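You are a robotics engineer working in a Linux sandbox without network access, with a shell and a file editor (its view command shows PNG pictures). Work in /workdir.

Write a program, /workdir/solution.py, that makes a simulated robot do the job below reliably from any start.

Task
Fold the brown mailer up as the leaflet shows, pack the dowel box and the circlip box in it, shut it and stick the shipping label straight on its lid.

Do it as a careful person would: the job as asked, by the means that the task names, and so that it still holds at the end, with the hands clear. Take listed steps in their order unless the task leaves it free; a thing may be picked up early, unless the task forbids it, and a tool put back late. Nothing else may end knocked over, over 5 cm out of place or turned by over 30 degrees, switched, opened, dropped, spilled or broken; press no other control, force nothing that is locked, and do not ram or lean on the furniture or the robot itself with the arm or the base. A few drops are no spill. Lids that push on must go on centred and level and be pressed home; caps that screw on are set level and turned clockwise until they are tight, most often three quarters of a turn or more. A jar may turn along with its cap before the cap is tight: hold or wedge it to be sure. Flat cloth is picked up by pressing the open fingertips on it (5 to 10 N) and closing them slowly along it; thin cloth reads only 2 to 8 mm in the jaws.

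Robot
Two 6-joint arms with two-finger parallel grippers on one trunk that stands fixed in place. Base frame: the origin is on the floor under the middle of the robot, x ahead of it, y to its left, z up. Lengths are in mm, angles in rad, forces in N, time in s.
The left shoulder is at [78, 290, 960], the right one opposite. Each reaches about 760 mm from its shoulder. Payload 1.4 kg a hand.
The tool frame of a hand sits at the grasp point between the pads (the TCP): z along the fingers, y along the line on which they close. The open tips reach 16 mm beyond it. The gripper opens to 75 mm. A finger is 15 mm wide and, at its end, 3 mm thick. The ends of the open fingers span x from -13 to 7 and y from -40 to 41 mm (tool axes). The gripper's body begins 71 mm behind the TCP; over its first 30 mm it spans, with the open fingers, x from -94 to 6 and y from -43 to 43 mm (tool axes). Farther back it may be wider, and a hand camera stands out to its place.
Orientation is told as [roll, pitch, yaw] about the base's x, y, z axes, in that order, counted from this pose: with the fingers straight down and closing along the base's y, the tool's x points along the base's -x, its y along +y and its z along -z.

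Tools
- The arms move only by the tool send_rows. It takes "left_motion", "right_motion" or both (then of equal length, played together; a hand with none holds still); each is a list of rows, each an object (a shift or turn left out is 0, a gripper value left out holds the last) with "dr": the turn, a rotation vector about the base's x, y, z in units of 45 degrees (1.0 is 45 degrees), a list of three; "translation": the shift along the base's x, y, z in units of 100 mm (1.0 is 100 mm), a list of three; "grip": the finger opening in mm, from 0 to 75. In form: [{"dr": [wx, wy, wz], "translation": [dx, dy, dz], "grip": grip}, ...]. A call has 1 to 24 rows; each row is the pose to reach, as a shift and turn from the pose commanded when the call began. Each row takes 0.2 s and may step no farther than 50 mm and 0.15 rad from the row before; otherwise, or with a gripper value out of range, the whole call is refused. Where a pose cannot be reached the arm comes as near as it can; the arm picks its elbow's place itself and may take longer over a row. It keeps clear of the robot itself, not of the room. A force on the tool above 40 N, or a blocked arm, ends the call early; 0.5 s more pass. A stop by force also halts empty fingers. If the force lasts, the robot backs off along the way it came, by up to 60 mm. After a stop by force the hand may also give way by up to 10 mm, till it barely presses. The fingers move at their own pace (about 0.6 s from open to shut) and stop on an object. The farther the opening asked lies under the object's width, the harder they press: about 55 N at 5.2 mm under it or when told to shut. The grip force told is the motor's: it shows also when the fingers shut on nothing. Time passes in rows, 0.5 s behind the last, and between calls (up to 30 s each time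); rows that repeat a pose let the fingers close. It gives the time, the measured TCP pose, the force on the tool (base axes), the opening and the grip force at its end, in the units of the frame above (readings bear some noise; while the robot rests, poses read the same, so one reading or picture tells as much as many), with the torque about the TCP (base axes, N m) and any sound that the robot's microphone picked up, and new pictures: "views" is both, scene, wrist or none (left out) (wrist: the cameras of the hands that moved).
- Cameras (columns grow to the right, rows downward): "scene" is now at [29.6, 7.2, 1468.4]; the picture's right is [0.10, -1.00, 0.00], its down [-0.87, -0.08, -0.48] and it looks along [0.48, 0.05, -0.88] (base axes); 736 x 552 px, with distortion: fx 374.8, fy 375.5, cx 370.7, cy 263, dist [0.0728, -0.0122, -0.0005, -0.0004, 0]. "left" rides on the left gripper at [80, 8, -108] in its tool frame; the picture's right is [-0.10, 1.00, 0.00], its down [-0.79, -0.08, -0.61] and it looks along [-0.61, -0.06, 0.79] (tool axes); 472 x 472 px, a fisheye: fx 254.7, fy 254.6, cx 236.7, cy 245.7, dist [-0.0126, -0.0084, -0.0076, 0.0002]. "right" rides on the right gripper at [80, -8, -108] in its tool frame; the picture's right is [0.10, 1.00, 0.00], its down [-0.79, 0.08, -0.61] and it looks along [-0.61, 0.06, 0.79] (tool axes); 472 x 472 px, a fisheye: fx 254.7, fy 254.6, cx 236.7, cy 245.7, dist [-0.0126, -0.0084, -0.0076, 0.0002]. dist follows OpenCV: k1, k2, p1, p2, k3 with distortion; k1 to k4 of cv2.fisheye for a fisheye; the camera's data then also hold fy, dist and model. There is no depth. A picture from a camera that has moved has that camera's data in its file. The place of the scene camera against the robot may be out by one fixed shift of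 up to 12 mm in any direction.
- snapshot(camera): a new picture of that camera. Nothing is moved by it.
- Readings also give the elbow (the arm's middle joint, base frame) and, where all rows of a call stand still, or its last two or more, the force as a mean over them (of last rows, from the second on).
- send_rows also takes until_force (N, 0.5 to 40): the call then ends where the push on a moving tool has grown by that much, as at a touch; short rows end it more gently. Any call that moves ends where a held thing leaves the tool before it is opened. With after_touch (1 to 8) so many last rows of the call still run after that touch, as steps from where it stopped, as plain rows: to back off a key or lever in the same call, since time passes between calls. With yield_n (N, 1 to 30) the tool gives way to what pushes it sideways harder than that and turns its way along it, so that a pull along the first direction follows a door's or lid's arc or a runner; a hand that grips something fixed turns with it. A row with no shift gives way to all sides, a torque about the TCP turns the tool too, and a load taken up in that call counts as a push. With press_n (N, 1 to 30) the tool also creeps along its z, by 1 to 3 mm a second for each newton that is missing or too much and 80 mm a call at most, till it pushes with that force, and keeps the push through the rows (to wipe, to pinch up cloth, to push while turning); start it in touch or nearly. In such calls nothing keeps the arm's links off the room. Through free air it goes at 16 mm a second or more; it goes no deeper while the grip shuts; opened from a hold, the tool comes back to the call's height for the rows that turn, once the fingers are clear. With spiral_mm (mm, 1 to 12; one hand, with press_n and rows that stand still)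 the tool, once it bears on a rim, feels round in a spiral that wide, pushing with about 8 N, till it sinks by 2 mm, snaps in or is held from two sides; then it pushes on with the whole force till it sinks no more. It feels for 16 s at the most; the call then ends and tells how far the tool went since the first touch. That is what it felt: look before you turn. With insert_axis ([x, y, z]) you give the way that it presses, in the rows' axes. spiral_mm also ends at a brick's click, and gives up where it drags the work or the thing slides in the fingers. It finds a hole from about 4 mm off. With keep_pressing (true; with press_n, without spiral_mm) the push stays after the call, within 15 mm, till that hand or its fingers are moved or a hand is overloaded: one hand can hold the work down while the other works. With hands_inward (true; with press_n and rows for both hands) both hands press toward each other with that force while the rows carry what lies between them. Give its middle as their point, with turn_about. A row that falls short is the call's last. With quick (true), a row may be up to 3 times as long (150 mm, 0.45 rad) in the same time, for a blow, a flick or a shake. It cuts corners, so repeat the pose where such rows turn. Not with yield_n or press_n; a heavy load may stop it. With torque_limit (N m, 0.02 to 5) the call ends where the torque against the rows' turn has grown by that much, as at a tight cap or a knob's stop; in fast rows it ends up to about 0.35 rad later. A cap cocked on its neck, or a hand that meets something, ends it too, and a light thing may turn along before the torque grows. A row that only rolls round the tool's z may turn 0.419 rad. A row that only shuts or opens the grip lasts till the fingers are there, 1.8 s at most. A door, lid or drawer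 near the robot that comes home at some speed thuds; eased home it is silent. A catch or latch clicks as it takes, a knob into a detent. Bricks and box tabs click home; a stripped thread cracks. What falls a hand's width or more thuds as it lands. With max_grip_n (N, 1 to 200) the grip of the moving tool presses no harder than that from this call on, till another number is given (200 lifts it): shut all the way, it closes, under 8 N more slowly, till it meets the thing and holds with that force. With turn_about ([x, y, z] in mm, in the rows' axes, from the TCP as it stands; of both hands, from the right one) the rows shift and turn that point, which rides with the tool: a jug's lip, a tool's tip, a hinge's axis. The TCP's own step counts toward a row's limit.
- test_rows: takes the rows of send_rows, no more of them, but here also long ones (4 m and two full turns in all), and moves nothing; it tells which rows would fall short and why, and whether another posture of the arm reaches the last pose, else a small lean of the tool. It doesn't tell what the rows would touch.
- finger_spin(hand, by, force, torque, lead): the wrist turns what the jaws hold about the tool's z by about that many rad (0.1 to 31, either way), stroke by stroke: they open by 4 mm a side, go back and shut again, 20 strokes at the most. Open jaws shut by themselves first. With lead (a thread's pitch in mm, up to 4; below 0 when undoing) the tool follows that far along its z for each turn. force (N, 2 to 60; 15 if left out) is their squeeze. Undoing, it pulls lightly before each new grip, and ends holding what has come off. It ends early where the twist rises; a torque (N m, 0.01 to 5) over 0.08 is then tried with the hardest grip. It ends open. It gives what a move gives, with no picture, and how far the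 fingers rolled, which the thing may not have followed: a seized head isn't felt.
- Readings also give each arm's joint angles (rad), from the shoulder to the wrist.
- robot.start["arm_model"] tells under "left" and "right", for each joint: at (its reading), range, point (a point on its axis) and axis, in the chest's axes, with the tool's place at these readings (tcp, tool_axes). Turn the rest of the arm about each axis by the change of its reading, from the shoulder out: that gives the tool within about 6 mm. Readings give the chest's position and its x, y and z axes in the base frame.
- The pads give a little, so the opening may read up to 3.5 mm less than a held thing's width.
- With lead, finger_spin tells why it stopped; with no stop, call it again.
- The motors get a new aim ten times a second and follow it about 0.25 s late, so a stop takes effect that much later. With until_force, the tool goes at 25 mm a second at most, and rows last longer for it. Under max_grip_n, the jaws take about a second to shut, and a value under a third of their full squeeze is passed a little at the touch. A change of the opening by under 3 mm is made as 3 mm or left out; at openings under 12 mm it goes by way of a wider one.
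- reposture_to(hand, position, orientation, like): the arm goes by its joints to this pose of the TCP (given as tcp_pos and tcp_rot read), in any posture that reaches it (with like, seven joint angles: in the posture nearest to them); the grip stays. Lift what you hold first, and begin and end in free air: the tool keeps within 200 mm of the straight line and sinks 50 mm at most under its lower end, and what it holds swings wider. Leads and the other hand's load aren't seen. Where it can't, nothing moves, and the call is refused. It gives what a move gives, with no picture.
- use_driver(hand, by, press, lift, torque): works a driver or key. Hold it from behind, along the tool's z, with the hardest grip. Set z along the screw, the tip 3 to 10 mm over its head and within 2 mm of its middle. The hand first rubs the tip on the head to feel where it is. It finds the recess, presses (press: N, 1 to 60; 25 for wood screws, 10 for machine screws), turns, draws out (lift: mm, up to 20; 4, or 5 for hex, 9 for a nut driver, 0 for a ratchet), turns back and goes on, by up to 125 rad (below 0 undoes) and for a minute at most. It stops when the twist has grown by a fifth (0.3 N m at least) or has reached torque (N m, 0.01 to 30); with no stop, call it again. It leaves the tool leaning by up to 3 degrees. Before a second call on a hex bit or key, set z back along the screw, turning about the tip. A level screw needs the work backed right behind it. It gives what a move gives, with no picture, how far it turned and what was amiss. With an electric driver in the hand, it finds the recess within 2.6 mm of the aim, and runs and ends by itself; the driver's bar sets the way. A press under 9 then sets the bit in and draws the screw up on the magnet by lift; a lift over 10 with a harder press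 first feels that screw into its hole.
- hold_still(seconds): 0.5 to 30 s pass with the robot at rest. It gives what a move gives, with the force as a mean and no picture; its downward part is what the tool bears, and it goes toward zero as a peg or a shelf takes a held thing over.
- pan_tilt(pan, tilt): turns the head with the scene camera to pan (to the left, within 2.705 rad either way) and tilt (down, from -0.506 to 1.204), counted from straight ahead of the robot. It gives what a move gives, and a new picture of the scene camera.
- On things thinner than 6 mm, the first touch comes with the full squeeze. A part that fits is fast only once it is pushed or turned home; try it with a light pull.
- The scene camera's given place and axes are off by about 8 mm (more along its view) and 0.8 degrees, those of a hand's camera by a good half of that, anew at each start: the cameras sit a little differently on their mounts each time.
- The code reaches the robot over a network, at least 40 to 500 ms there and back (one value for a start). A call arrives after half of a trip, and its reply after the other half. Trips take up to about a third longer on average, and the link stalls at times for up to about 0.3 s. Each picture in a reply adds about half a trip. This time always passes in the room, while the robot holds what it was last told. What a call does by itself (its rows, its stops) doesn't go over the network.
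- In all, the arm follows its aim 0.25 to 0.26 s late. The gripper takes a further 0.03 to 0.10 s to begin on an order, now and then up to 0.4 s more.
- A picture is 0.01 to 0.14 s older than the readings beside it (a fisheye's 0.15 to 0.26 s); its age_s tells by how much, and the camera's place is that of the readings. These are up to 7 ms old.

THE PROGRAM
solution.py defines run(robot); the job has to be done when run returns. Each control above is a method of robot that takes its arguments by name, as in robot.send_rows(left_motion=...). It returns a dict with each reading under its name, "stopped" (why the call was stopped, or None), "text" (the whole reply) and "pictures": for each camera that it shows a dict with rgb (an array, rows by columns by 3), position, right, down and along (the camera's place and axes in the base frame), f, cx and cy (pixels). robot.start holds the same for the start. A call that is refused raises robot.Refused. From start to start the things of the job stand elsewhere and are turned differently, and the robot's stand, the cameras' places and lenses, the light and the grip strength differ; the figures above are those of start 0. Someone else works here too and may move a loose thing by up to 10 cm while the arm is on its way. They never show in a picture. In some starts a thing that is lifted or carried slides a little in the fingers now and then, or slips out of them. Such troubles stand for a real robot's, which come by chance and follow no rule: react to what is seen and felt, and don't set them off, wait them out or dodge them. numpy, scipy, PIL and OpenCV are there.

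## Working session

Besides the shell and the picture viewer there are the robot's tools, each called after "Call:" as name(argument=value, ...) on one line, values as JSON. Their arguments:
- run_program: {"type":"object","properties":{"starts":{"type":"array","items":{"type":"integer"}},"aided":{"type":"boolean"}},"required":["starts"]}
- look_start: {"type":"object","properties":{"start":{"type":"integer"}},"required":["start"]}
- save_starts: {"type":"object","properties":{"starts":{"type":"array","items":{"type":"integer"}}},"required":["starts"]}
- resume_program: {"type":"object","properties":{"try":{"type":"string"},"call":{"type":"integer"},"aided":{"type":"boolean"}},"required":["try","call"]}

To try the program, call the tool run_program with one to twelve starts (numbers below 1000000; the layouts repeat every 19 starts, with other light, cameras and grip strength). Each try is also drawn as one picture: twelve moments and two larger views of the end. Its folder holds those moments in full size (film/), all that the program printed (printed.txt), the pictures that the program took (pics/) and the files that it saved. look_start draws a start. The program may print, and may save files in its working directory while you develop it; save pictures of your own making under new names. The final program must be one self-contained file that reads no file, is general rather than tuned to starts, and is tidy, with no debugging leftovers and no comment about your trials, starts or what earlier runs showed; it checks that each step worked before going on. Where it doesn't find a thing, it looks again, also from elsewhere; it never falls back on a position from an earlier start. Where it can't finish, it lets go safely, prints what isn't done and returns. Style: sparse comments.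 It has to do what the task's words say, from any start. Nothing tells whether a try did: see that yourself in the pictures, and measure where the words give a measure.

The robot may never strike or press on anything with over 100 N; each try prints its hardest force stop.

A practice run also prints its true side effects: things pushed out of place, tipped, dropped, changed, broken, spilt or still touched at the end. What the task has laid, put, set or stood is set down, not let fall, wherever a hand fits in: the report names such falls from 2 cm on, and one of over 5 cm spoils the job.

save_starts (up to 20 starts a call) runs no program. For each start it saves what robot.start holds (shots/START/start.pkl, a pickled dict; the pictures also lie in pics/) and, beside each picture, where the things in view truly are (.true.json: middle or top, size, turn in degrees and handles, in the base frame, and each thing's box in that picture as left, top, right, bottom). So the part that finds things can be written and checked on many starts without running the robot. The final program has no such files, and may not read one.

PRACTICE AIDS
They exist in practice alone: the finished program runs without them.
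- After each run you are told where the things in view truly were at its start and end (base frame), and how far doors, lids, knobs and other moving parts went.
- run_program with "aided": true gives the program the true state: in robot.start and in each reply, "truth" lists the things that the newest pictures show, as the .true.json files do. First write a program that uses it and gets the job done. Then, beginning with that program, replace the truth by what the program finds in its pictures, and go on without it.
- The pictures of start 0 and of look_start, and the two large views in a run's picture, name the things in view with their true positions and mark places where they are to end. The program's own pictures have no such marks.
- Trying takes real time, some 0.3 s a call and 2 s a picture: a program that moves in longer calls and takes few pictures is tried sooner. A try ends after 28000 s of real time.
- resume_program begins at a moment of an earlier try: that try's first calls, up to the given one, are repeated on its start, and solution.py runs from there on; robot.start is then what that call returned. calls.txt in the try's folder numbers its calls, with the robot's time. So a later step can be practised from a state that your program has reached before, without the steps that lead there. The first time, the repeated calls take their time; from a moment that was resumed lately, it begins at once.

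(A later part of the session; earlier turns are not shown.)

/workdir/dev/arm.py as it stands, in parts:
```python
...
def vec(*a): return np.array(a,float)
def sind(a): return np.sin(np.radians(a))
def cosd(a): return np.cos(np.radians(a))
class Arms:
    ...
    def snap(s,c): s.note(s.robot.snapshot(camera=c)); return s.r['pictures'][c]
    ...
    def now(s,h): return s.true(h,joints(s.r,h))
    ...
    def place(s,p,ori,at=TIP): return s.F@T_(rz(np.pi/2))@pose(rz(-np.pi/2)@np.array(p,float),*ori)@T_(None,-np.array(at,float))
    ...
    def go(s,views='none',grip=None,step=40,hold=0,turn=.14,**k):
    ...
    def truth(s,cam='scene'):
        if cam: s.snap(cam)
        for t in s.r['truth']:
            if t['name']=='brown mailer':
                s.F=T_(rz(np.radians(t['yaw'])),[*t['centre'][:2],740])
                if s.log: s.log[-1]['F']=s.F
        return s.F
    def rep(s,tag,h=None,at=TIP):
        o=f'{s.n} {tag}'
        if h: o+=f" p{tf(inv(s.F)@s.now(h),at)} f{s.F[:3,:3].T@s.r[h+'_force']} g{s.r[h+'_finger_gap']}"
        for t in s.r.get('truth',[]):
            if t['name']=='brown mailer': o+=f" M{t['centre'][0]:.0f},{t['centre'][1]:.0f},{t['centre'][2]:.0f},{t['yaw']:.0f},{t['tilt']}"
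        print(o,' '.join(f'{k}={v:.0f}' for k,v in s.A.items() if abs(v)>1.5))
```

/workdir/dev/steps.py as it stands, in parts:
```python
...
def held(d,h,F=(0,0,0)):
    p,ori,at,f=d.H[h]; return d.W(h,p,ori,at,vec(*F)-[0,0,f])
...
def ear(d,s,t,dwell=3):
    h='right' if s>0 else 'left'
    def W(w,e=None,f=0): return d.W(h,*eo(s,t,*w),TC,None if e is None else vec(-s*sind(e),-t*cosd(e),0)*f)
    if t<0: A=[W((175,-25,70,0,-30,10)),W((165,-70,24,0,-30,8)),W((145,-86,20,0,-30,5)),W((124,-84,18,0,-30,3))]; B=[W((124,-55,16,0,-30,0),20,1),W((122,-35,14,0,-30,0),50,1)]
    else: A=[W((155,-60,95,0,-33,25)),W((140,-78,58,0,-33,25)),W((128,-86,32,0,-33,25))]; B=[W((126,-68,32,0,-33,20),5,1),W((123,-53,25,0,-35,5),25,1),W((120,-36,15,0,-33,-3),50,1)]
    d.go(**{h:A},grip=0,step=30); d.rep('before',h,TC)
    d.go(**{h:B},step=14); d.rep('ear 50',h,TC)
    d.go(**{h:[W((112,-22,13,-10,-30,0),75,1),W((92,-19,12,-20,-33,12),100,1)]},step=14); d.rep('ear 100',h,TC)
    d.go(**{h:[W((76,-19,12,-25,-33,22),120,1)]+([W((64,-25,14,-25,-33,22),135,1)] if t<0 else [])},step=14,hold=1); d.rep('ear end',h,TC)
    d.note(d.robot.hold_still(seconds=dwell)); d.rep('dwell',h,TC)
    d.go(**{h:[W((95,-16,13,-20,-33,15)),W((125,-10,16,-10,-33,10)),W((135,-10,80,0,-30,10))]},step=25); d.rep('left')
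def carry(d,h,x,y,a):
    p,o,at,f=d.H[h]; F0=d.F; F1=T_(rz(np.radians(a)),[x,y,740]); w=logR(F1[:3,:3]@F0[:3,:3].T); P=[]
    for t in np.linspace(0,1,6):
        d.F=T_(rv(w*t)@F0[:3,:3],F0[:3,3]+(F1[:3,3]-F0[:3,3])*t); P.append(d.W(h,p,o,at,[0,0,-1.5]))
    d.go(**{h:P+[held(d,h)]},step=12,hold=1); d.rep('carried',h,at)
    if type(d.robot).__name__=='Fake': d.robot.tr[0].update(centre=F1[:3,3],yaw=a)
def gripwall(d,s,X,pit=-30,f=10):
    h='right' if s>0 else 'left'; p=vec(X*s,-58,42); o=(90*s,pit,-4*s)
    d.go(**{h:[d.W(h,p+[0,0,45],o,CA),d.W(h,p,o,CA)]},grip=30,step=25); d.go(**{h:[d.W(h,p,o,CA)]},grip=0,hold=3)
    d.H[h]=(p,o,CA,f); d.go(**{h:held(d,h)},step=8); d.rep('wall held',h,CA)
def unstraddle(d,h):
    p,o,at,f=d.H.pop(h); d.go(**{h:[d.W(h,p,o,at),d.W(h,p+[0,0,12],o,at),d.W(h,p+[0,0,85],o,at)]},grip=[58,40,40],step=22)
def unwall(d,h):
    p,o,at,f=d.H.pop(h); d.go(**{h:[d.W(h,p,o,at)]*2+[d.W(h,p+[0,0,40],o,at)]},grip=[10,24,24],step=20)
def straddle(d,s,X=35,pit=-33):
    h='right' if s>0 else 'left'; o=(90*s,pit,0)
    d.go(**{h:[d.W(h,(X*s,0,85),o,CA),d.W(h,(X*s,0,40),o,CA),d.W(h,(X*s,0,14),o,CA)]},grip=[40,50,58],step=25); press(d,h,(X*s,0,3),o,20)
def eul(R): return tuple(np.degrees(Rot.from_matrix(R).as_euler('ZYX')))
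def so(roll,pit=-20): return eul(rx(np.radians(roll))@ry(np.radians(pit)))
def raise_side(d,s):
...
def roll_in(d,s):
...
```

```bash
cd /workdir; python3 - <<'E'
s=open('/workdir/dev/steps.py').read()
s=s.replace("[W((76,-19,12,-25,-33,22),120,1)]+([W((64,-25,14,-25,-33,22),135,1)] if t<0 else [])","[W((76,-19,12,-25,-33,22),120,1),W((64,-25,12,-25,-33,22),135,1.5),W((57,-30,12,-25,-33,22),145,1.5)]")
s=s.replace("[W((95,-16,13,-20,-33,15)),","[W((72,-19,13,-22,-33,20)),W((95,-16,13,-20,-33,15)),")
s+='''
def gripears(d,s):
    h='right' if s>0 else 'left'; o=so(0,-20); P=lambda X,z:d.W(h,(X*s,-10,z),o,CA)
    d.go(**{h:[P(110,100),P(92,75),P(92,28)]},grip=50,step=25); d.rep('over ears',h,CA)
    d.go(**{h:[P(86,28)]},grip=0,hold=5,max_grip_n=4); d.rep('light',h,CA)
    d.go(**{h:[P(85,12)]},step=3,hold=1); d.rep('slid',h,CA)
    d.go(**{h:[P(85,12)]},grip=0,hold=3,max_grip_n=200); d.rep('firm',h,CA)
    p=tf(inv(d.F)@d.now(h),CA); d.H[h]=(vec(85*s,-10,p[2] if type(d.robot).__name__!='Fake' else 12),o,CA,15); d.go(**{h:held(d,h)},step=6,hold=1); d.rep('ears held',h,CA)
'''
open('/workdir/dev/steps.py','w').write(s)
E
cat > solution.py <<'E'
import sys; sys.path.insert(0,'/workdir/dev')
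from steps import *
@wrap
def run(d):
    d.truth(None); d.go(right=[d.W('right',(230,20,150),(80,-25,5),CA)],grip=0)
    carry(d,'left',372,20,-92); d.truth(None)
    ear(d,1,-1); unwall(d,'left'); d.truth(None); straddle(d,-1); d.truth(None); ear(d,1,1)
    unstraddle(d,'left'); d.go(left=[d.W('left',(-150,0,100),(-90,-33,0),CA)]); d.truth(None)
    gripears(d,1); d.truth(None); ear(d,-1,1); ear(d,-1,-1); d.snap('scene')
E
python3 dev/dry.py 046 37
```

```text
restored 0.0 37 /workdir/runs/046_start0/cmd.pkl
DRY call 53: hands gap 16 body height 38 plate 99
real 10
dry ok 75 calls 56 s
```

Call:
resume_program(try="046_start0", call=37, aided=true)

```text
start 0: the program ran to its end; ended at 193 s after 38 calls; force stops 0; side effects: mb mailer right front ear is still touched; picture: runs/055_start0/film.png
truly, at the start (base frame, mm): brown mailer middle [323.0, 43.0, 741.0], turned -91.0 degrees; dowel box middle [564.0, -256.0, 748.0], turned -102.0 degrees; brown mailer inside top [327.0, 42.0, 743.0], turned -91.0 degrees; circlip box middle [464.0, -216.0, 749.0], turned -3.0 degrees; shipping label middle [511.0, 326.0, 815.0], turned -60.0 degrees; brown mailer left outer wall middle [325.0, 162.0, 741.0], turned to -0.0 degrees (shut 90.0, open 0.0); brown mailer left wall top middle [326.0, 195.0, 741.0], turned to 0.0 degrees (shut 90.0, open 0.0); brown mailer left front ear middle [242.0, 153.0, 741.0], turned to -0.0 degrees (shut 90.0, open 0.0); brown mailer left inner wall middle [326.0, 229.0, 741.0], turned to 0.0 degrees (shut 90.0, open 0.0); brown mailer left back ear middle [408.0, 150.0, 741.0], turned to 0.0 degrees (shut 90.0, open 0.0); brown mailer front wall middle [239.0, 44.0, 741.0], turned to 0.0 degrees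 (shut 90.0, open 0.0); brown mailer back wall middle [408.0, 41.0, 741.0], turned to -0.0 degrees (shut 90.0, open 0.0); brown mailer left lid wing middle [493.0, 139.0, 741.0], turned to 0.0 degrees (shut 90.0, open 0.0); brown mailer lid middle [491.0, 40.0, 741.0], turned to -0.0 degrees (shut 90.0, open 0.0); brown mailer right front ear middle [238.0, -65.0, 741.0], turned to -0.0 degrees (shut 90.0, open 0.0); brown mailer right outer wall middle [321.0, -76.0, 741.0], turned to -0.0 degrees (shut 90.0, open 0.0)
truly, at the end (base frame, mm): brown mailer middle [400.0, -11.0, 742.0], turned -114.0 degrees; dowel box middle [564.0, -256.0, 748.0], turned -102.0 degrees; brown mailer inside top [403.0, -13.0, 743.0], turned -114.0 degrees; circlip box middle [464.0, -216.0, 749.0], turned -3.0 degrees; shipping label middle [511.0, 326.0, 815.0], turned -60.0 degrees; brown mailer right front ear middle [338.0, -66.0, 772.0], turned to 115.8 degrees (shut 90.0, open 0.0); brown mailer right back ear middle [400.0, -107.0, 776.0], turned to 83.7 degrees (shut 90.0, open 0.0); brown mailer right outer wall middle [351.0, -120.0, 742.0], turned to 1.0 degrees (shut 90.0, open 0.0); brown mailer front wall middle [349.0, 11.0, 772.0], turned to 86.5 degrees (shut 90.0, open 0.0); brown mailer left front ear middle [394.0, 110.0, 772.0], turned to 2.3 degrees (shut 90.0, open 0.0); brown mailer back wall middle [457.0, -37.0, 771.0], turned to 74.4 degrees (shut 90.0, open 0.0); brown mailer right wall top middle [338.0, -151.0, 742.0], turned to 0.2 degrees (shut 90.0, open 0.0); brown mailer right inner wall middle [324.0, -181.0, 743.0], turned to -0.0 degrees (shut 90.0, open 0.0); brown mailer left wall top middle [462.0, 128.0, 742.0], turned to 0.3 degrees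 (shut 90.0, open 0.0); brown mailer right lid wing middle [458.0, -146.0, 837.0], turned to -1.4 degrees (shut 90.0, open 0.0); brown mailer left outer wall middle [448.0, 97.0, 742.0], turned to -0.2 degrees (shut 90.0, open 0.0)
truly, parts that move: brown mailer left outer wall turns from 90 (shut) to 0 (open) degrees: -0 at the start, -0.6 to 0.1 on the way, -0.2 at the end; brown mailer left wall top turns from 90 (shut) to 0 (open) degrees: 0 at the start, 0 to 0.3 on the way, 0.3 at the end; brown mailer left front ear turns from 90 (shut) to 0 (open) degrees: -0 at the start, -12.9 to 6.8 on the way, 2.3 at the end; brown mailer left inner wall turns from 90 (shut) to 0 (open) degrees: 0 at the start, 0 to 0 on the way, -0 at the end; brown mailer left back ear turns from 90 (shut) to 0 (open) degrees: 0 at the start, -13.5 to 118.9 on the way, 67.8 at the end; brown mailer front wall turns from 90 (shut) to 0 (open) degrees: 0 at the start, 0 to 86.5 on the way, 86.5 at the end; brown mailer back wall turns from 90 (shut) to 0 (open) degrees: -0 at the start, -0 to 89.5 on the way, 74.4 at the end; brown mailer left lid wing turns from 90 (shut) to 0 (open) degrees: 0 at the start, 0 to 0.1 on the way, 0.1 at the end
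 g0.0 M376,27,741,-89,0 fw=82 lfe=-13 bw=90 lbe=-13 rfe=85 lid=-30 rbe=24
52 ear 100 p[92.5 26.1 13.6] f[-0.2  1.8 -0.2] g0.0 M376,27,741,-89,0 fw=82 lfe=-13 bw=90 lbe=-13 rfe=85 lid=-30 rbe=90
53 ear end p[56.  33.6 14.8] f[ 0.2 -0.1 -0.3] g0.0 M376,27,741,-89,0 fw=82 lfe=-13 bw=76 lbe=-13 rfe=85 lid=-30 rbe=146
54 dwell p[56.  33.6 14.8] f[ 0.7 -2.1  0.6] g0.0 M376,27,741,-89,0 fw=82 lfe=-13 bw=76 lbe=-13 rfe=85 lid=-30 rbe=146
55 left M376,27,741,-89,0 fw=82 lfe=-13 bw=76 lbe=-13 rfe=85 lid=-30 rbe=84
58 over ears p[92.2 -8.1 30.5] f[-0.  -0.3  1.1] g50.4 M377,27,741,-89,0 fw=82 lfe=-13 bw=76 lbe=-13 rfe=85 lid=-30 rbe=84
59 light p[87.9 -8.6 27.6] f[ 1.  -1.2  0.5] g25.4 M377,27,741,-89,0 fw=82 lfe=-13 bw=76 lbe=-13 rfe=85 lid=-30 rbe=84
60 slid p[84.  -8.1 21.7] f[ 1.4 -1.7  3.6] g2.6 M377,27,741,-89,0 fw=83 lfe=-13 bw=76 lbe=-13 rfe=90 lid=-30 rbe=84
61 firm p[84.3 -7.3 21.7] f[-0.5 -0.4  5.5] g1.9 M377,27,742,-89,0 fw=83 lfe=-13 bw=76 lbe=-13 rfe=90 lid=-30 rbe=85
62 ears held p[84.7 -9.  20.8] f[-0.6  0.4 13.1] g1.9 M377,27,742,-89,0 fw=83 lfe=-13 bw=76 lbe=-13 rfe=90 lid=-30 rbe=85
63 before p[-128.7   84.4   34.8] f[-0.4 -1.6  0.8] g0.0 M377,27,742,-89,0 fw=83 lfe=-13 bw=76 lbe=-14 rfe=90 lid=-30 rbe=84
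64 ear 50 p[-122.8   55.6   28.7] f[-3.3  0.9  4.1] g0.0 M377,27,741,-89,0 fw=83 lfe=-13 bw=76 lbe=26 rfe=90 lid=-30 rbe=84
65 ear 100 p[-92.8  24.3  12.6] f[-0.4  1.2  1.1] g0.0 M376,27,742,-89,0 fw=83 lfe=-13 bw=76 lbe=91 rfe=89 lid=-30 rbe=84
66 ear end p[-67.3  29.8  10.8] f[-3.1 -1.4  0.2] g0.0 M380,25,742,-91,0 fw=83 lfe=-13 bw=75 lbe=119 rfe=91 lid=-30 rbe=87
67 dwell p[-66.6  30.3  11.2] f[-3.7 -1.6  1.2] g0.0 M380,25,742,-91,0 fw=83 lfe=-13 bw=75 lbe=119 rfe=92 lid=-30 rbe=87
68 left M380,25,742,-91,0 fw=83 lfe=-13 bw=75 lbe=68 rfe=92 lid=-30 rbe=87
69 before p[-123.6  -82.8   17.2] f[-0.6  0.   0.2] g0.0 M380,25,742,-91,0 fw=83 lfe=-13 bw=75 lbe=68 rfe=92 lid=-30 rbe=87
70 ear 50 p[-120.1  -34.5   15.9] f[-0.2 -1.6  0.8] g0.0 M390,17,743,-99,1 fw=83 lfe=7 bw=75 lbe=68 rfe=99 lid=-30 rbe=88
71 ear 100 p[-89.2 -21.3  14.3] f[ 0.2 -2.   1.1] g0.0 M403,2,745,-109,2 fw=84 lfe=3 bw=74 lbe=68 rfe=110 lid=-30 row=2 rbe=84
72 ear end p[-64.  -31.1  10.4] f[-3.   1.6  0.5] g0.0 M401,-11,742,-114,1 fw=86 lfe=2 bw=74 lbe=68 rfe=116 lid=-30 rbe=84
73 dwell p[-63.4 -31.3  10.4] f[-2.7  1.6 -0.5] g0.0 M400,-12,742,-114,1 fw=86 lfe=2 bw=74 lbe=68 rfe=116 lid=-30 rbe=84
74 left M400,-11,742,-114,0 fw=86 lfe=2 bw=74 lbe=68 rfe=116 lid=-30 rbe=84
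real 136
```

```bash
cd /workdir; cat >> dev/steps.py <<'E'
def upright(d,s,a0=76):
    h='right' if s>0 else 'left'
    def G(a,X=87,up=0): return d.W(h,vec(X*s,54,1.5+up)+rx(np.radians(a-90))@vec(0,-42,20),so(0,-28-(a-92)),CA)
    d.go(**{h:[G(a0,100,75),G(a0,90,50),G(a0,90)]},grip=40,step=25)
    d.go(**{h:[G(a0)]},grip=0,hold=3); d.rep('ear gripped',h,CA)
    d.go(**{h:[G(85,85),G(94,84)]},step=3,hold=2); d.rep('upright',h,CA)
    d.go(**{h:[G(94,84),G(94,84),G(94,86,70)]},grip=[10,30,30],step=20); d.rep('let go',h,CA)
E
cat > solution.py <<'E'
import sys; sys.path.insert(0,'/workdir/dev')
from steps import *
@wrap
def run(d):
    d.truth(None); unstraddle(d,'left'); d.truth(None); gripwall(d,-1,52,-38,15); d.truth(None)
    upright(d,1); d.truth(None); raise_side(d,1); d.truth(None); roll_in(d,1)
E
sed -i 's/d.go(\*\*{o:held(d,o)}); d.note(d.robot.hold_still(seconds=2)); d.rep(.dwell.,h,CA); d.snap(.scene.)/d.go(**{o:held(d,o)})/' dev/steps.py
python3 dev/dry.py 055 55
```

```text
restored 0.0 55 /workdir/runs/055_start0/cmd.pkl
real 10
dry ok 82 calls 46 s
```

Call:
resume_program(try="055_start0", call=55, aided=true)

```text
start 0: the program ran to its end; ended at 207 s after 27 calls; force stops 0; side effects: mb mailer front is still touched; mb mailer right side is still touched; mb mailer right inner is still touched; picture: runs/056_start0/film.png
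truly, at the start (base frame, mm): brown mailer middle [323.0, 43.0, 741.0], turned -91.0 degrees; dowel box middle [564.0, -256.0, 748.0], turned -102.0 degrees; brown mailer inside top [327.0, 42.0, 743.0], turned -91.0 degrees; circlip box middle [464.0, -216.0, 749.0], turned -3.0 degrees; shipping label middle [511.0, 326.0, 815.0], turned -60.0 degrees; brown mailer left outer wall middle [325.0, 162.0, 741.0], turned to -0.0 degrees (shut 90.0, open 0.0); brown mailer left wall top middle [326.0, 195.0, 741.0], turned to 0.0 degrees (shut 90.0, open 0.0); brown mailer left front ear middle [242.0, 153.0, 741.0], turned to -0.0 degrees (shut 90.0, open 0.0); brown mailer left inner wall middle [326.0, 229.0, 741.0], turned to 0.0 degrees (shut 90.0, open 0.0); brown mailer left back ear middle [408.0, 150.0, 741.0], turned to 0.0 degrees (shut 90.0, open 0.0); brown mailer front wall middle [239.0, 44.0, 741.0], turned to 0.0 degrees (shut 90.0, open 0.0); brown mailer back wall middle [408.0, 41.0, 741.0], turned to -0.0 degrees (shut 90.0, open 0.0); brown mailer left lid wing middle [493.0, 139.0, 741.0], turned to 0.0 degrees (shut 90.0, open 0.0); brown mailer lid middle [491.0, 40.0, 741.0], turned to -0.0 degrees (shut 90.0, open 0.0); brown mailer right front ear middle [238.0, -65.0, 741.0], turned to -0.0 degrees (shut 90.0, open 0.0); brown mailer right outer wall middle [321.0, -76.0, 741.0], turned to -0.0 degrees (shut 90.0, open 0.0)
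truly, at the end (base frame, mm): brown mailer middle [384.0, 27.0, 741.0], turned -85.0 degrees; dowel box middle [564.0, -256.0, 748.0], turned -102.0 degrees; brown mailer inside top [388.0, 27.0, 743.0], turned -85.0 degrees; circlip box middle [464.0, -216.0, 749.0], turned -3.0 degrees; shipping label middle [511.0, 326.0, 815.0], turned -60.0 degrees; brown mailer right inner wall middle [392.0, -55.0, 775.0], turned to 111.5 degrees (shut 90.0, open 0.0); brown mailer right outer wall middle [392.0, -61.0, 772.0], turned to 90.3 degrees (shut 90.0, open 0.0); brown mailer right wall top middle [392.0, -58.0, 804.0], turned to 68.5 degrees (shut 90.0, open 0.0); brown mailer right front ear middle [360.0, -61.0, 772.0], turned to 89.8 degrees (shut 90.0, open 0.0); brown mailer right back ear middle [426.0, -55.0, 774.0], turned to 89.8 degrees (shut 90.0, open 0.0); brown mailer left front ear middle [313.0, 128.0, 770.0], turned to -12.8 degrees (shut 90.0, open 0.0); brown mailer front wall middle [328.0, 21.0, 772.0], turned to 86.0 degrees (shut 90.0, open 0.0); brown mailer left outer wall middle [373.0, 145.0, 742.0], turned to 0.9 degrees (shut 90.0, open 0.0); brown mailer back wall middle [442.0, 32.0, 772.0], turned to 82.3 degrees (shut 90.0, open 0.0); brown mailer right lid wing middle [487.0, -63.0, 844.0], turned to -1.4 degrees (shut 90.0, open 0.0); brown mailer left wall top middle [369.0, 179.0, 742.0], turned to 0.2 degrees (shut 90.0, open 0.0)
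truly, parts that move: brown mailer left outer wall turns from 90 (shut) to 0 (open) degrees: -0 at the start, -0 to 1.3 on the way, 0.9 at the end; brown mailer left wall top turns from 90 (shut) to 0 (open) degrees: 0 at the start, 0 to 0.3 on the way, 0.2 at the end; brown mailer left front ear turns from 90 (shut) to 0 (open) degrees: -0 at the start, -12.9 to -0 on the way, -12.8 at the end; brown mailer left inner wall turns from 90 (shut) to 0 (open) degrees: 0 at the start, 0 to 0 on the way, -0 at the end; brown mailer left back ear turns from 90 (shut) to 0 (open) degrees: 0 at the start, -13.1 to 0 on the way, -12.9 at the end; brown mailer front wall turns from 90 (shut) to 0 (open) degrees: 0 at the start, 0 to 86.7 on the way, 86 at the end; brown mailer back wall turns from 90 (shut) to 0 (open) degrees: -0 at the start, -0 to 92.6 on the way, 82.3 at the end; brown mailer left lid wing turns from 90 (shut) to 0 (open) degrees: 0 at the start, 0 to 0.1 on the way, 0.1 at the end
restored 0.0 55 /workdir/runs/055_start0/cmd.pkl
59 wall held p[-54.8 -57.2  41.8] f[-2.2 -2.2 18. ] g2.4 M379,30,742,-87,0 rbe=84 rfe=85 fw=87 bw=75 lid=-30 lfe=-13 lbe=-13
61 ear gripped p[85.8 18.4 33. ] f[ 1.1 -0.5  2. ] g2.2 M380,28,741,-87,0 rbe=90 rfe=85 fw=86 bw=76 lid=-30 lfe=-13 lbe=-13
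62 upright p[84.7 10.3 23.1] f[ 0.8 -0.   4.9] g2.2 M380,28,742,-87,0 rbe=90 rfe=85 fw=86 bw=93 lid=-30 lfe=-13 lbe=-13
63 let go p[86.1 10.  85.8] f[ 0.8 -0.2 -0.8] g29.8 M380,28,742,-87,0 rbe=84 rfe=85 fw=86 bw=83 lid=-30 lfe=-13 lbe=-13
67 pick p[209.5   9.5  17.2] f[4.6 0.8 0.3] g36.2 M381,29,742,-86,0 rbe=84 rwt=4 row=3 rfe=85 riw=4 fw=86 bw=83 lid=-30 lfe=-13 lbe=-13
68 walk p[212.2   9.   17.5] f[ 6.2 -0.   0.4] g36.5 M382,29,742,-85,0 rbe=84 rwt=5 rfe=85 riw=5 fw=86 bw=83 lid=-30 lfe=-13 lbe=-13
69 curl p[175.7  -4.4  33.7] f[ 1.7 -0.6  0.3] g36.0 M382,30,742,-85,0 rbe=84 rwt=17 row=12 rfe=85 riw=15 fw=87 bw=82 lid=-30 lfe=-13 lbe=-13
70 grip p[164.1  -4.1  43.4] f[-3.   0.1 -0.6] g2.2 M382,29,742,-85,0 rbe=84 rwt=18 row=19 rfe=85 riw=16 fw=87 bw=82 lid=-30 lfe=-13 lbe=-13
71 up p[127.5  -5.2  83.5] f[ 0.6  0.2 -5.2] g2.2 M383,28,742,-85,0 rbe=84 rwt=6 row=60 rfe=85 riw=4 fw=87 bw=82 lid=-30 lfe=-13 lbe=-13
72 up p[82.8 -6.6 94.6] f[ 3.7 -1.  -4. ] g2.2 M384,26,743,-84,1 rbe=90 rwt=5 row=90 rfe=90 fw=87 bw=82 lid=-30 lfe=-13 lbe=-13
75 let go p[148.  -11.8 133.3] f[-0.9 -0.5 -1. ] g30.0 M384,26,743,-85,1 rbe=84 rwt=7 row=46 rfe=85 riw=6 fw=86 bw=82 lid=-30 lfe=-13 lbe=-13
76 behind p[184.1  -9.4  83.5] f[-0.7  0.2  0.1] g62.2 M384,26,743,-85,1 rbe=84 rwt=7 row=46 rfe=85 riw=6 fw=86 bw=82 lid=-30 lfe=-13 lbe=-13
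77 over p[ 66.9 -13.2  96.9] f[ 1.3 -0.6  0.7] g61.9 M384,26,743,-85,1 rbe=90 rwt=20 row=90 rfe=90 riw=16 fw=86 bw=81 lid=-30 lfe=-13 lbe=-13
78 flat p[ 51.7 -13.3  64.6] f[ 2.4 -0.1  2.4] g55.7 M384,26,741,-85,0 rbe=90 rwt=66 row=90 rfe=90 riw=27 fw=86 bw=81 lid=-30 lfe=-13 lbe=-13
79 down p[71.3 -9.  34.7] f[-0.4 -0.8  2.1] g41.3 M384,26,742,-85,0 rbe=90 rwt=69 row=90 rfe=90 riw=69 fw=86 bw=82 lid=-30 lfe=-13 lbe=-13
80 down p[78.8 -7.2 26.7] f[ 0.  -0.6  2.5] g22.1 M384,26,741,-85,0 rbe=90 rwt=74 row=90 rfe=90 riw=87 fw=86 bw=82 lid=-30 lfe=-13 lbe=-13
81 squeezed p[84.  -7.  26.3] f[ 0.1 -1.1  6.2] g8.4 M384,27,741,-85,0 rbe=90 rwt=68 row=90 rfe=90 riw=112 fw=86 bw=82 lid=-30 lfe=-13 lbe=-13
real 117
```

```bash
cd /workdir; cat > solution.py <<'E'
import sys; sys.path.insert(0,'/workdir/dev')
from steps import *
@wrap
def run(d):
    d.truth(None); h='right'; s=1; P=lambda z,F=None:d.W(h,(84.75*s,-8,z),so(0),CA,F)
    d.go(right=[P(26)],grip=24,hold=3); d.rep('opened',h,CA); print(d.r['text'])
    d.go(right=[P(26)],grip=0,hold=3); d.rep('shut',h,CA)
    for f in(10,20,30): d.go(right=[P(26,(0,0,-f))],hold=2,step=5); d.rep('down',h,CA)
    d.go(right=[P(26)],hold=1); d.go(right=[P(26)],grip=24,hold=3); d.rep('opened',h,CA)
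    d.go(right=[P(90),d.W(h,(0,-20,150),so(0,0),CA)],views='both')
E
```

```text
(no output)
```

Call:
resume_program(try="056_start0", call=81, aided=true)

```text
start 0: the program ran to its end; ended at 224 s after 8 calls; force stops 0; side effects: mb mailer front is still touched; picture: runs/057_start0/film.png
truly, at the start (base frame, mm): brown mailer middle [323.0, 43.0, 741.0], turned -91.0 degrees; dowel box middle [564.0, -256.0, 748.0], turned -102.0 degrees; brown mailer inside top [327.0, 42.0, 743.0], turned -91.0 degrees; circlip box middle [464.0, -216.0, 749.0], turned -3.0 degrees; shipping label middle [511.0, 326.0, 815.0], turned -60.0 degrees; brown mailer left outer wall middle [325.0, 162.0, 741.0], turned to -0.0 degrees (shut 90.0, open 0.0); brown mailer left wall top middle [326.0, 195.0, 741.0], turned to 0.0 degrees (shut 90.0, open 0.0); brown mailer left front ear middle [242.0, 153.0, 741.0], turned to -0.0 degrees (shut 90.0, open 0.0); brown mailer left inner wall middle [326.0, 229.0, 741.0], turned to 0.0 degrees (shut 90.0, open 0.0); brown mailer left back ear middle [408.0, 150.0, 741.0], turned to 0.0 degrees (shut 90.0, open 0.0); brown mailer front wall middle [239.0, 44.0, 741.0], turned to 0.0 degrees (shut 90.0, open 0.0); brown mailer back wall middle [408.0, 41.0, 741.0], turned to -0.0 degrees (shut 90.0, open 0.0); brown mailer left lid wing middle [493.0, 139.0, 741.0], turned to 0.0 degrees (shut 90.0, open 0.0); brown mailer lid middle [491.0, 40.0, 741.0], turned to -0.0 degrees (shut 90.0, open 0.0); brown mailer right front ear middle [238.0, -65.0, 741.0], turned to -0.0 degrees (shut 90.0, open 0.0); brown mailer right outer wall middle [321.0, -76.0, 741.0], turned to -0.0 degrees (shut 90.0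, open 0.0)
truly, at the end (base frame, mm): brown mailer middle [384.0, 26.0, 742.0], turned -85.0 degrees; dowel box middle [564.0, -256.0, 748.0], turned -102.0 degrees; brown mailer inside top [388.0, 27.0, 743.0], turned -85.0 degrees; circlip box middle [464.0, -216.0, 749.0], turned -3.0 degrees; shipping label middle [511.0, 326.0, 815.0], turned -60.0 degrees; brown mailer left front ear middle [313.0, 128.0, 770.0], turned to -12.8 degrees (shut 90.0, open 0.0); brown mailer front wall middle [328.0, 21.0, 772.0], turned to 86.0 degrees (shut 90.0, open 0.0); brown mailer left outer wall middle [373.0, 145.0, 742.0], turned to 0.8 degrees (shut 90.0, open 0.0); brown mailer left wall top middle [370.0, 178.0, 742.0], turned to 0.2 degrees (shut 90.0, open 0.0); brown mailer lid middle [480.0, 35.0, 843.0], turned to -29.5 degrees (shut 90.0, open 0.0); brown mailer back wall middle [442.0, 32.0, 772.0], turned to 80.9 degrees (shut 90.0, open 0.0); brown mailer left back ear middle [437.0, 140.0, 769.0], turned to -12.9 degrees (shut 90.0, open 0.0); brown mailer right inner wall middle [393.0, -72.0, 808.0], turned to 66.6 degrees (shut 90.0, open 0.0); brown mailer right front ear middle [360.0, -63.0, 772.0], turned to 85.1 degrees (shut 90.0, open 0.0); brown mailer left inner wall middle [367.0, 212.0, 743.0], turned to -0.0 degrees (shut 90.0, open 0.0); brown mailer tuck flap middle [529.0, 40.0, 905.0], turned to -0.0 degrees (shut 90.0, open 0.0)
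truly, parts that move: brown mailer left outer wall turns from 90 (shut) to 0 (open) degrees: -0 at the start, -0 to 1.3 on the way, 0.8 at the end; brown mailer left wall top turns from 90 (shut) to 0 (open) degrees: 0 at the start, 0 to 0.3 on the way, 0.2 at the end; brown mailer left front ear turns from 90 (shut) to 0 (open) degrees: -0 at the start, -12.9 to -0 on the way, -12.8 at the end; brown mailer left inner wall turns from 90 (shut) to 0 (open) degrees: 0 at the start, 0 to 0 on the way, -0 at the end; brown mailer left back ear turns from 90 (shut) to 0 (open) degrees: 0 at the start, -13.1 to 0 on the way, -12.9 at the end; brown mailer front wall turns from 90 (shut) to 0 (open) degrees: 0 at the start, 0 to 86.7 on the way, 86 at the end; brown mailer back wall turns from 90 (shut) to 0 (open) degrees: -0 at the start, -0 to 92.6 on the way, 80.9 at the end; brown mailer left lid wing turns from 90 (shut) to 0 (open) degrees: 0 at the start, 0 to 0.1 on the way, 0.1 at the end
restored 0.0 81 /workdir/runs/056_start0/cmd.pkl
82 opened p[81.7 -6.6 26.8] f[-0.5 -1.5 -0.3] g24.5 M384,26,742,-85,0 riw=98 row=89 rwt=64 rfe=89 rbe=89 lfe=-13 fw=86 bw=82 lbe=-13
time_s: 207.7
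left_tcp_pos: [315.7, 86.6, 795.5]
left_tcp_rot: [-0.038, -0.672, -1.382]
left_force: [-0.6, 0.3, 14.6]
left_mean force: [-0.39, 0.07, 15.11]
left_moment: [-0.01, -0.07, 0.11]
left_finger_gap: 2.4
left_grip_force: 54.9
left_joint angles: [0.525, 0.284, 0.0, 2.402, 0.005, 1.052, -0.75]
left_elbow: [141.8, 253.0, 1213.0]
right_tcp_pos: [385.8, -60.0, 781.5]
right_tcp_rot: [0.051, -0.297, 0.077]
right_force: [-1.5, 0.4, -0.3]
right_mean force: [-1.08, 0.34, 0.14]
right_moment: [0.01, -0.07, -0.03]
right_finger_gap: 24.5
right_grip_force: 0.3
right_joint angles: [0.627, 0.614, 0.0, 1.84, 0.407, 1.682, 0.527]
right_elbow: [200.1, -198.8, 1176.1]
right joints allow a turn about the tool's z of: [1.571, -2.618]
chest position: [-0.1, 0.1, 960.0]
chest axes: [[1.0, 0.0, 0.0002], [0.0, 1.0, 0.0], [-0.0002, 0.0, 1.0]]
head pan, tilt: [0.096, 1.07]
83 shut p[84.9 -6.9 26.6] f[ 0.3 -0.3  0.6] g8.4 M384,26,741,-85,0 riw=112 row=90 rwt=68 rfe=90 rbe=90 lfe=-13 fw=86 bw=82 lbe=-13
84 down p[84.8 -8.2 25. ] f[ 0.5 -0.5  9.4] g8.4 M384,26,741,-85,0 riw=112 row=90 rwt=68 rfe=90 rbe=90 lfe=-13 fw=86 bw=82 lbe=-13
85 down p[85.8 -9.1 23.9] f[ 0.   0.2 19.7] g8.4 M384,26,741,-85,0 riw=112 row=90 rwt=68 rfe=90 rbe=90 lfe=-13 fw=86 bw=82 lbe=-13
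86 down p[ 89.4 -14.2  18.6] f[ 0.8  0.7 27.2] g8.4 M384,26,741,-85,0 riw=112 row=90 rwt=68 rfe=90 rbe=90 lfe=-13 fw=86 bw=82 lbe=-13
88 opened p[83.3 -7.3 26.2] f[-0.5 -1.8  0.5] g24.5 M384,26,742,-85,0 riw=103 row=89 rwt=64 rfe=89 rbe=89 lfe=-13 fw=86 bw=82 lbe=-13
real 49
```

```bash
cd /workdir; cat > solution.py <<'E'
import sys; sys.path.insert(0,'/workdir/dev')
from steps import *
@wrap
def run(d):
    d.truth(None); h='right'; s=1; P=lambda z,F=None:d.W(h,(84.75*s,-8,z),so(0),CA,F)
    for g,z in((5,27),(10,20)):
        d.go(right=[P(z)],grip=0,hold=8,max_grip_n=g); d.rep(f'shut {g}',h,CA)
        d.go(right=[P(z-8,(0,0,-g*1.5))],hold=2,step=3); d.rep('slid',h,CA)
    d.go(right=[P(14)],hold=1); d.go(right=[P(14)],grip=24,hold=3,max_grip_n=200); d.rep('opened',h,CA)
E
```

```text
(no output)
```

Call:
resume_program(try="056_start0", call=80, aided=true)

```text
start 0: the program ran to its end; ended at 222 s after 6 calls; force stops 0; side effects: mb mailer front is still touched; mb mailer right inner is still touched; picture: runs/058_start0/film.png
truly, at the start (base frame, mm): brown mailer middle [323.0, 43.0, 741.0], turned -91.0 degrees; dowel box middle [564.0, -256.0, 748.0], turned -102.0 degrees; brown mailer inside top [327.0, 42.0, 743.0], turned -91.0 degrees; circlip box middle [464.0, -216.0, 749.0], turned -3.0 degrees; shipping label middle [511.0, 326.0, 815.0], turned -60.0 degrees; brown mailer left outer wall middle [325.0, 162.0, 741.0], turned to -0.0 degrees (shut 90.0, open 0.0); brown mailer left wall top middle [326.0, 195.0, 741.0], turned to 0.0 degrees (shut 90.0, open 0.0); brown mailer left front ear middle [242.0, 153.0, 741.0], turned to -0.0 degrees (shut 90.0, open 0.0); brown mailer left inner wall middle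 [326.0, 229.0, 741.0], turned to 0.0 degrees (shut 90.0, open 0.0); brown mailer left back ear middle [408.0, 150.0, 741.0], turned to 0.0 degrees (shut 90.0, open 0.0); brown mailer front wall middle [239.0, 44.0, 741.0], turned to 0.0 degrees (shut 90.0, open 0.0); brown mailer back wall middle [408.0, 41.0, 741.0], turned to -0.0 degrees (shut 90.0, open 0.0); brown mailer left lid wing middle [493.0, 139.0, 741.0], turned to 0.0 degrees (shut 90.0, open 0.0); brown mailer lid middle [491.0, 40.0, 741.0], turned to -0.0 degrees (shut 90.0, open 0.0); brown mailer right front ear middle [238.0, -65.0, 741.0], turned to -0.0 degrees (shut 90.0, open 0.0); brown mailer right outer wall middle [321.0, -76.0, 741.0], turned to -0.0 degrees (shut 90.0, open 0.0)
truly, at the end (base frame, mm): brown mailer middle [384.0, 26.0, 742.0], turned -85.0 degrees; dowel box middle [564.0, -256.0, 748.0], turned -102.0 degrees; brown mailer inside top [388.0, 27.0, 743.0], turned -85.0 degrees; circlip box middle [464.0, -216.0, 749.0], turned -3.0 degrees; shipping label middle [511.0, 326.0, 815.0], turned -60.0 degrees; brown mailer right inner wall middle [391.0, -50.0, 776.0], turned to 103.5 degrees (shut 90.0, open 0.0); brown mailer right outer wall middle [392.0, -62.0, 772.0], turned to 89.2 degrees (shut 90.0, open 0.0); brown mailer right front ear middle [360.0, -61.0, 772.0], turned to 89.4 degrees (shut 90.0, open 0.0); brown mailer right wall top middle [392.0, -59.0, 804.0], turned to 64.3 degrees (shut 90.0, open 0.0); brown mailer right back ear middle [426.0, -55.0, 774.0], turned to 89.3 degrees (shut 90.0, open 0.0); brown mailer left front ear middle [313.0, 128.0, 770.0], turned to -12.8 degrees (shut 90.0, open 0.0); brown mailer front wall middle [328.0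, 21.0, 772.0], turned to 86.0 degrees (shut 90.0, open 0.0); brown mailer left outer wall middle [373.0, 145.0, 742.0], turned to 0.9 degrees (shut 90.0, open 0.0); brown mailer back wall middle [442.0, 32.0, 772.0], turned to 82.4 degrees (shut 90.0, open 0.0); brown mailer right lid wing middle [487.0, -64.0, 844.0], turned to -1.3 degrees (shut 90.0, open 0.0); brown mailer left wall top middle [370.0, 179.0, 742.0], turned to 0.2 degrees (shut 90.0, open 0.0)
truly, parts that move: brown mailer left outer wall turns from 90 (shut) to 0 (open) degrees: -0 at the start, -0 to 1.3 on the way, 0.9 at the end; brown mailer left wall top turns from 90 (shut) to 0 (open) degrees: 0 at the start, 0 to 0.3 on the way, 0.2 at the end; brown mailer left front ear turns from 90 (shut) to 0 (open) degrees: -0 at the start, -12.9 to -0 on the way, -12.8 at the end; brown mailer left inner wall turns from 90 (shut) to 0 (open) degrees: 0 at the start, 0 to 0 on the way, -0 at the end; brown mailer left back ear turns from 90 (shut) to 0 (open) degrees: 0 at the start, -13.1 to 0 on the way, -12.9 at the end; brown mailer front wall turns from 90 (shut) to 0 (open) degrees: 0 at the start, 0 to 86.7 on the way, 86 at the end; brown mailer back wall turns from 90 (shut) to 0 (open) degrees: -0 at the start, -0 to 92.6 on the way, 82.4 at the end; brown mailer left lid wing turns from 90 (shut) to 0 (open) degrees: 0 at the start, 0 to 0.1 on the way, 0.1 at the end
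restored 0.0 80 /workdir/runs/056_start0/cmd.pkl
81 shut 5 p[83.6 -7.1 27.3] f[ 1.1 -0.1 -0.2] g8.6 M384,26,742,-85,0 riw=111 row=90 rwt=70 rfe=90 rbe=90 lfe=-13 fw=86 bw=82 lbe=-13
82 slid p[83.9 -8.1 25.7] f[ 0.3 -2.2 11.5] g8.6 M384,26,741,-85,0 riw=111 row=90 rwt=69 rfe=90 rbe=90 lfe=-13 fw=86 bw=82 lbe=-13
83 shut 10 p[83.4 -7.4 26.5] f[-0.  -0.5  4.1] g8.6 M384,26,741,-85,0 riw=111 row=90 rwt=69 rfe=90 rbe=90 lfe=-13 fw=86 bw=82 lbe=-13
84 slid p[84.4 -8.1 25.1] f[ 1.2 -2.2 23.4] g8.6 M384,26,741,-85,0 riw=111 row=90 rwt=69 rfe=90 rbe=90 lfe=-13 fw=86 bw=82 lbe=-13
86 opened p[81.8 -5.2 18. ] f[0.1 0.1 0.9] g23.5 M384,26,742,-85,0 riw=104 row=89 rwt=64 rfe=89 rbe=89 lfe=-13 fw=86 bw=82 lbe=-13
real 34
```

```bash
cd /workdir; cat >> dev/steps.py <<'E'
def LG(s,a,b,X=76,r=86): return vec(X*s,54,1.5)+UB(a)*61+UB(b)*r
def LO(s,b,p=-50): return eul(rz(-np.pi/2)@rx(np.radians(b-90))@rz(np.pi if s>0 else 0)@ry(np.radians(p)))
def griplid(d,s,a0,b0,a1=91,b1=62,f=6,p=-55):
    h='right' if s>0 else 'left'; Z=vec(0,0,0); out=vec(s,0,0)*sind(-p)+UB(b0)*cosd(p)
    d.go(**{h:[d.W(h,(170*s,20,120),(90*s,-33,0),CA),d.W(h,LG(s,a0,b0)+out*45+[45*s,0,0],LO(s,b0,p),Z),d.W(h,LG(s,a0,b0),LO(s,b0,p),Z)]},grip=[30,60,60],hold=1); d.rep('at lid',h,Z)
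    d.go(**{h:[d.W(h,LG(s,a0,b0),LO(s,b0,p),Z)]*2},grip=[30,0],hold=3); d.rep('gripped',h,Z)
    at=tf(inv(inv(d.F)@d.place(LG(s,a1,b1),LO(s,b1,p),Z)),LG(s,a1,b1,r=0))
    d.H[h]=(LG(s,a1,b1,r=0),LO(s,b1,p),at,f); d.go(**{h:held(d,h,(0,-1.5,0))},step=6,hold=2); d.rep('lid held',h,at)
E
sed -i 's/^def LO(/def LOR(/; s/LO(s,/LOR(s,/g' dev/steps.py
cat > solution.py <<'E'
import sys; sys.path.insert(0,'/workdir/dev')
from steps import *
@wrap
def run(d):
    d.truth(None); unwall(d,'left'); d.truth(None); griplid(d,-1,82,52); d.truth(None); roll_in(d,1)
    h='right'; d.go(right=[d.W(h,(84.75,-8,22),so(0),CA)],grip=24,hold=3); d.rep('opened',h,CA)
E
python3 dev/dry.py 056 73
```

```text
restored 0.0 73 /workdir/runs/056_start0/cmd.pkl
DRY call 74: hands gap 1 body height 66 plate 88
real 0Traceback (most recent call last):
  File "/workdir/dev/dry.py", line 48, in <module>
    runpy.run_path('/workdir/solution.py')['run'](f); print('dry ok',f.n,'calls',round(f.t),'s')
    ~~~~~~~~~~~~~~~~~~~~~~~~~~~~~~~~~~~~~~~~~~~~~^^^
  File "/workdir/dev/steps.py", line 29, in run
    try: body(d)
         ~~~~^^^
  File "/workdir/solution.py", line 5, in run
    d.truth(None); unwall(d,'left'); d.truth(None); griplid(d,-1,82,52); d.truth(None); roll_in(d,1)
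                                                    ~~~~~~~^^^^^^^^^^^^
  File "/workdir/dev/steps.py", line 162, in griplid
    d.go(**{h:[d.W(h,(170*s,20,120),(90*s,-33,0),CA),d.W(h,LG(s,a0,b0)+out*45+[45*s,0,0],LOR(s,b0,p),Z),d.W(h,LG(s,a0,b0),LOR(s,b0,p),Z)]},grip=[30,60,60],hold=1); d.rep('at lid',h,Z)
                                                     ~~~^^^^^^^^^^^^^^^^^^^^^^^^^^^^^^^^^^^^^^^^^^^^^^^
  File "/workdir/dev/arm.py", line 52, in W
    return s.aim(h,s.place(p,ori,at),None if F is None else s.F[:3,:3]@np.array(F,float),np.array(at,float))
           ~~~~~^^^^^^^^^^^^^^^^^^^^^^^^^^^^^^^^^^^^^^^^^^^^^^^^^^^^^^^^^^^^^^^^^^^^^^^^^^^^^^^^^^^^^^^^^^^^
  File "/workdir/dev/arm.py", line 39, in aim
    assert q is not None,('unreach',h,T[:3,3])
           ^^^^^^^^^^^^^
AssertionError: ('unreach', 'left', array([501.1, 194.7, 890. ]))
```

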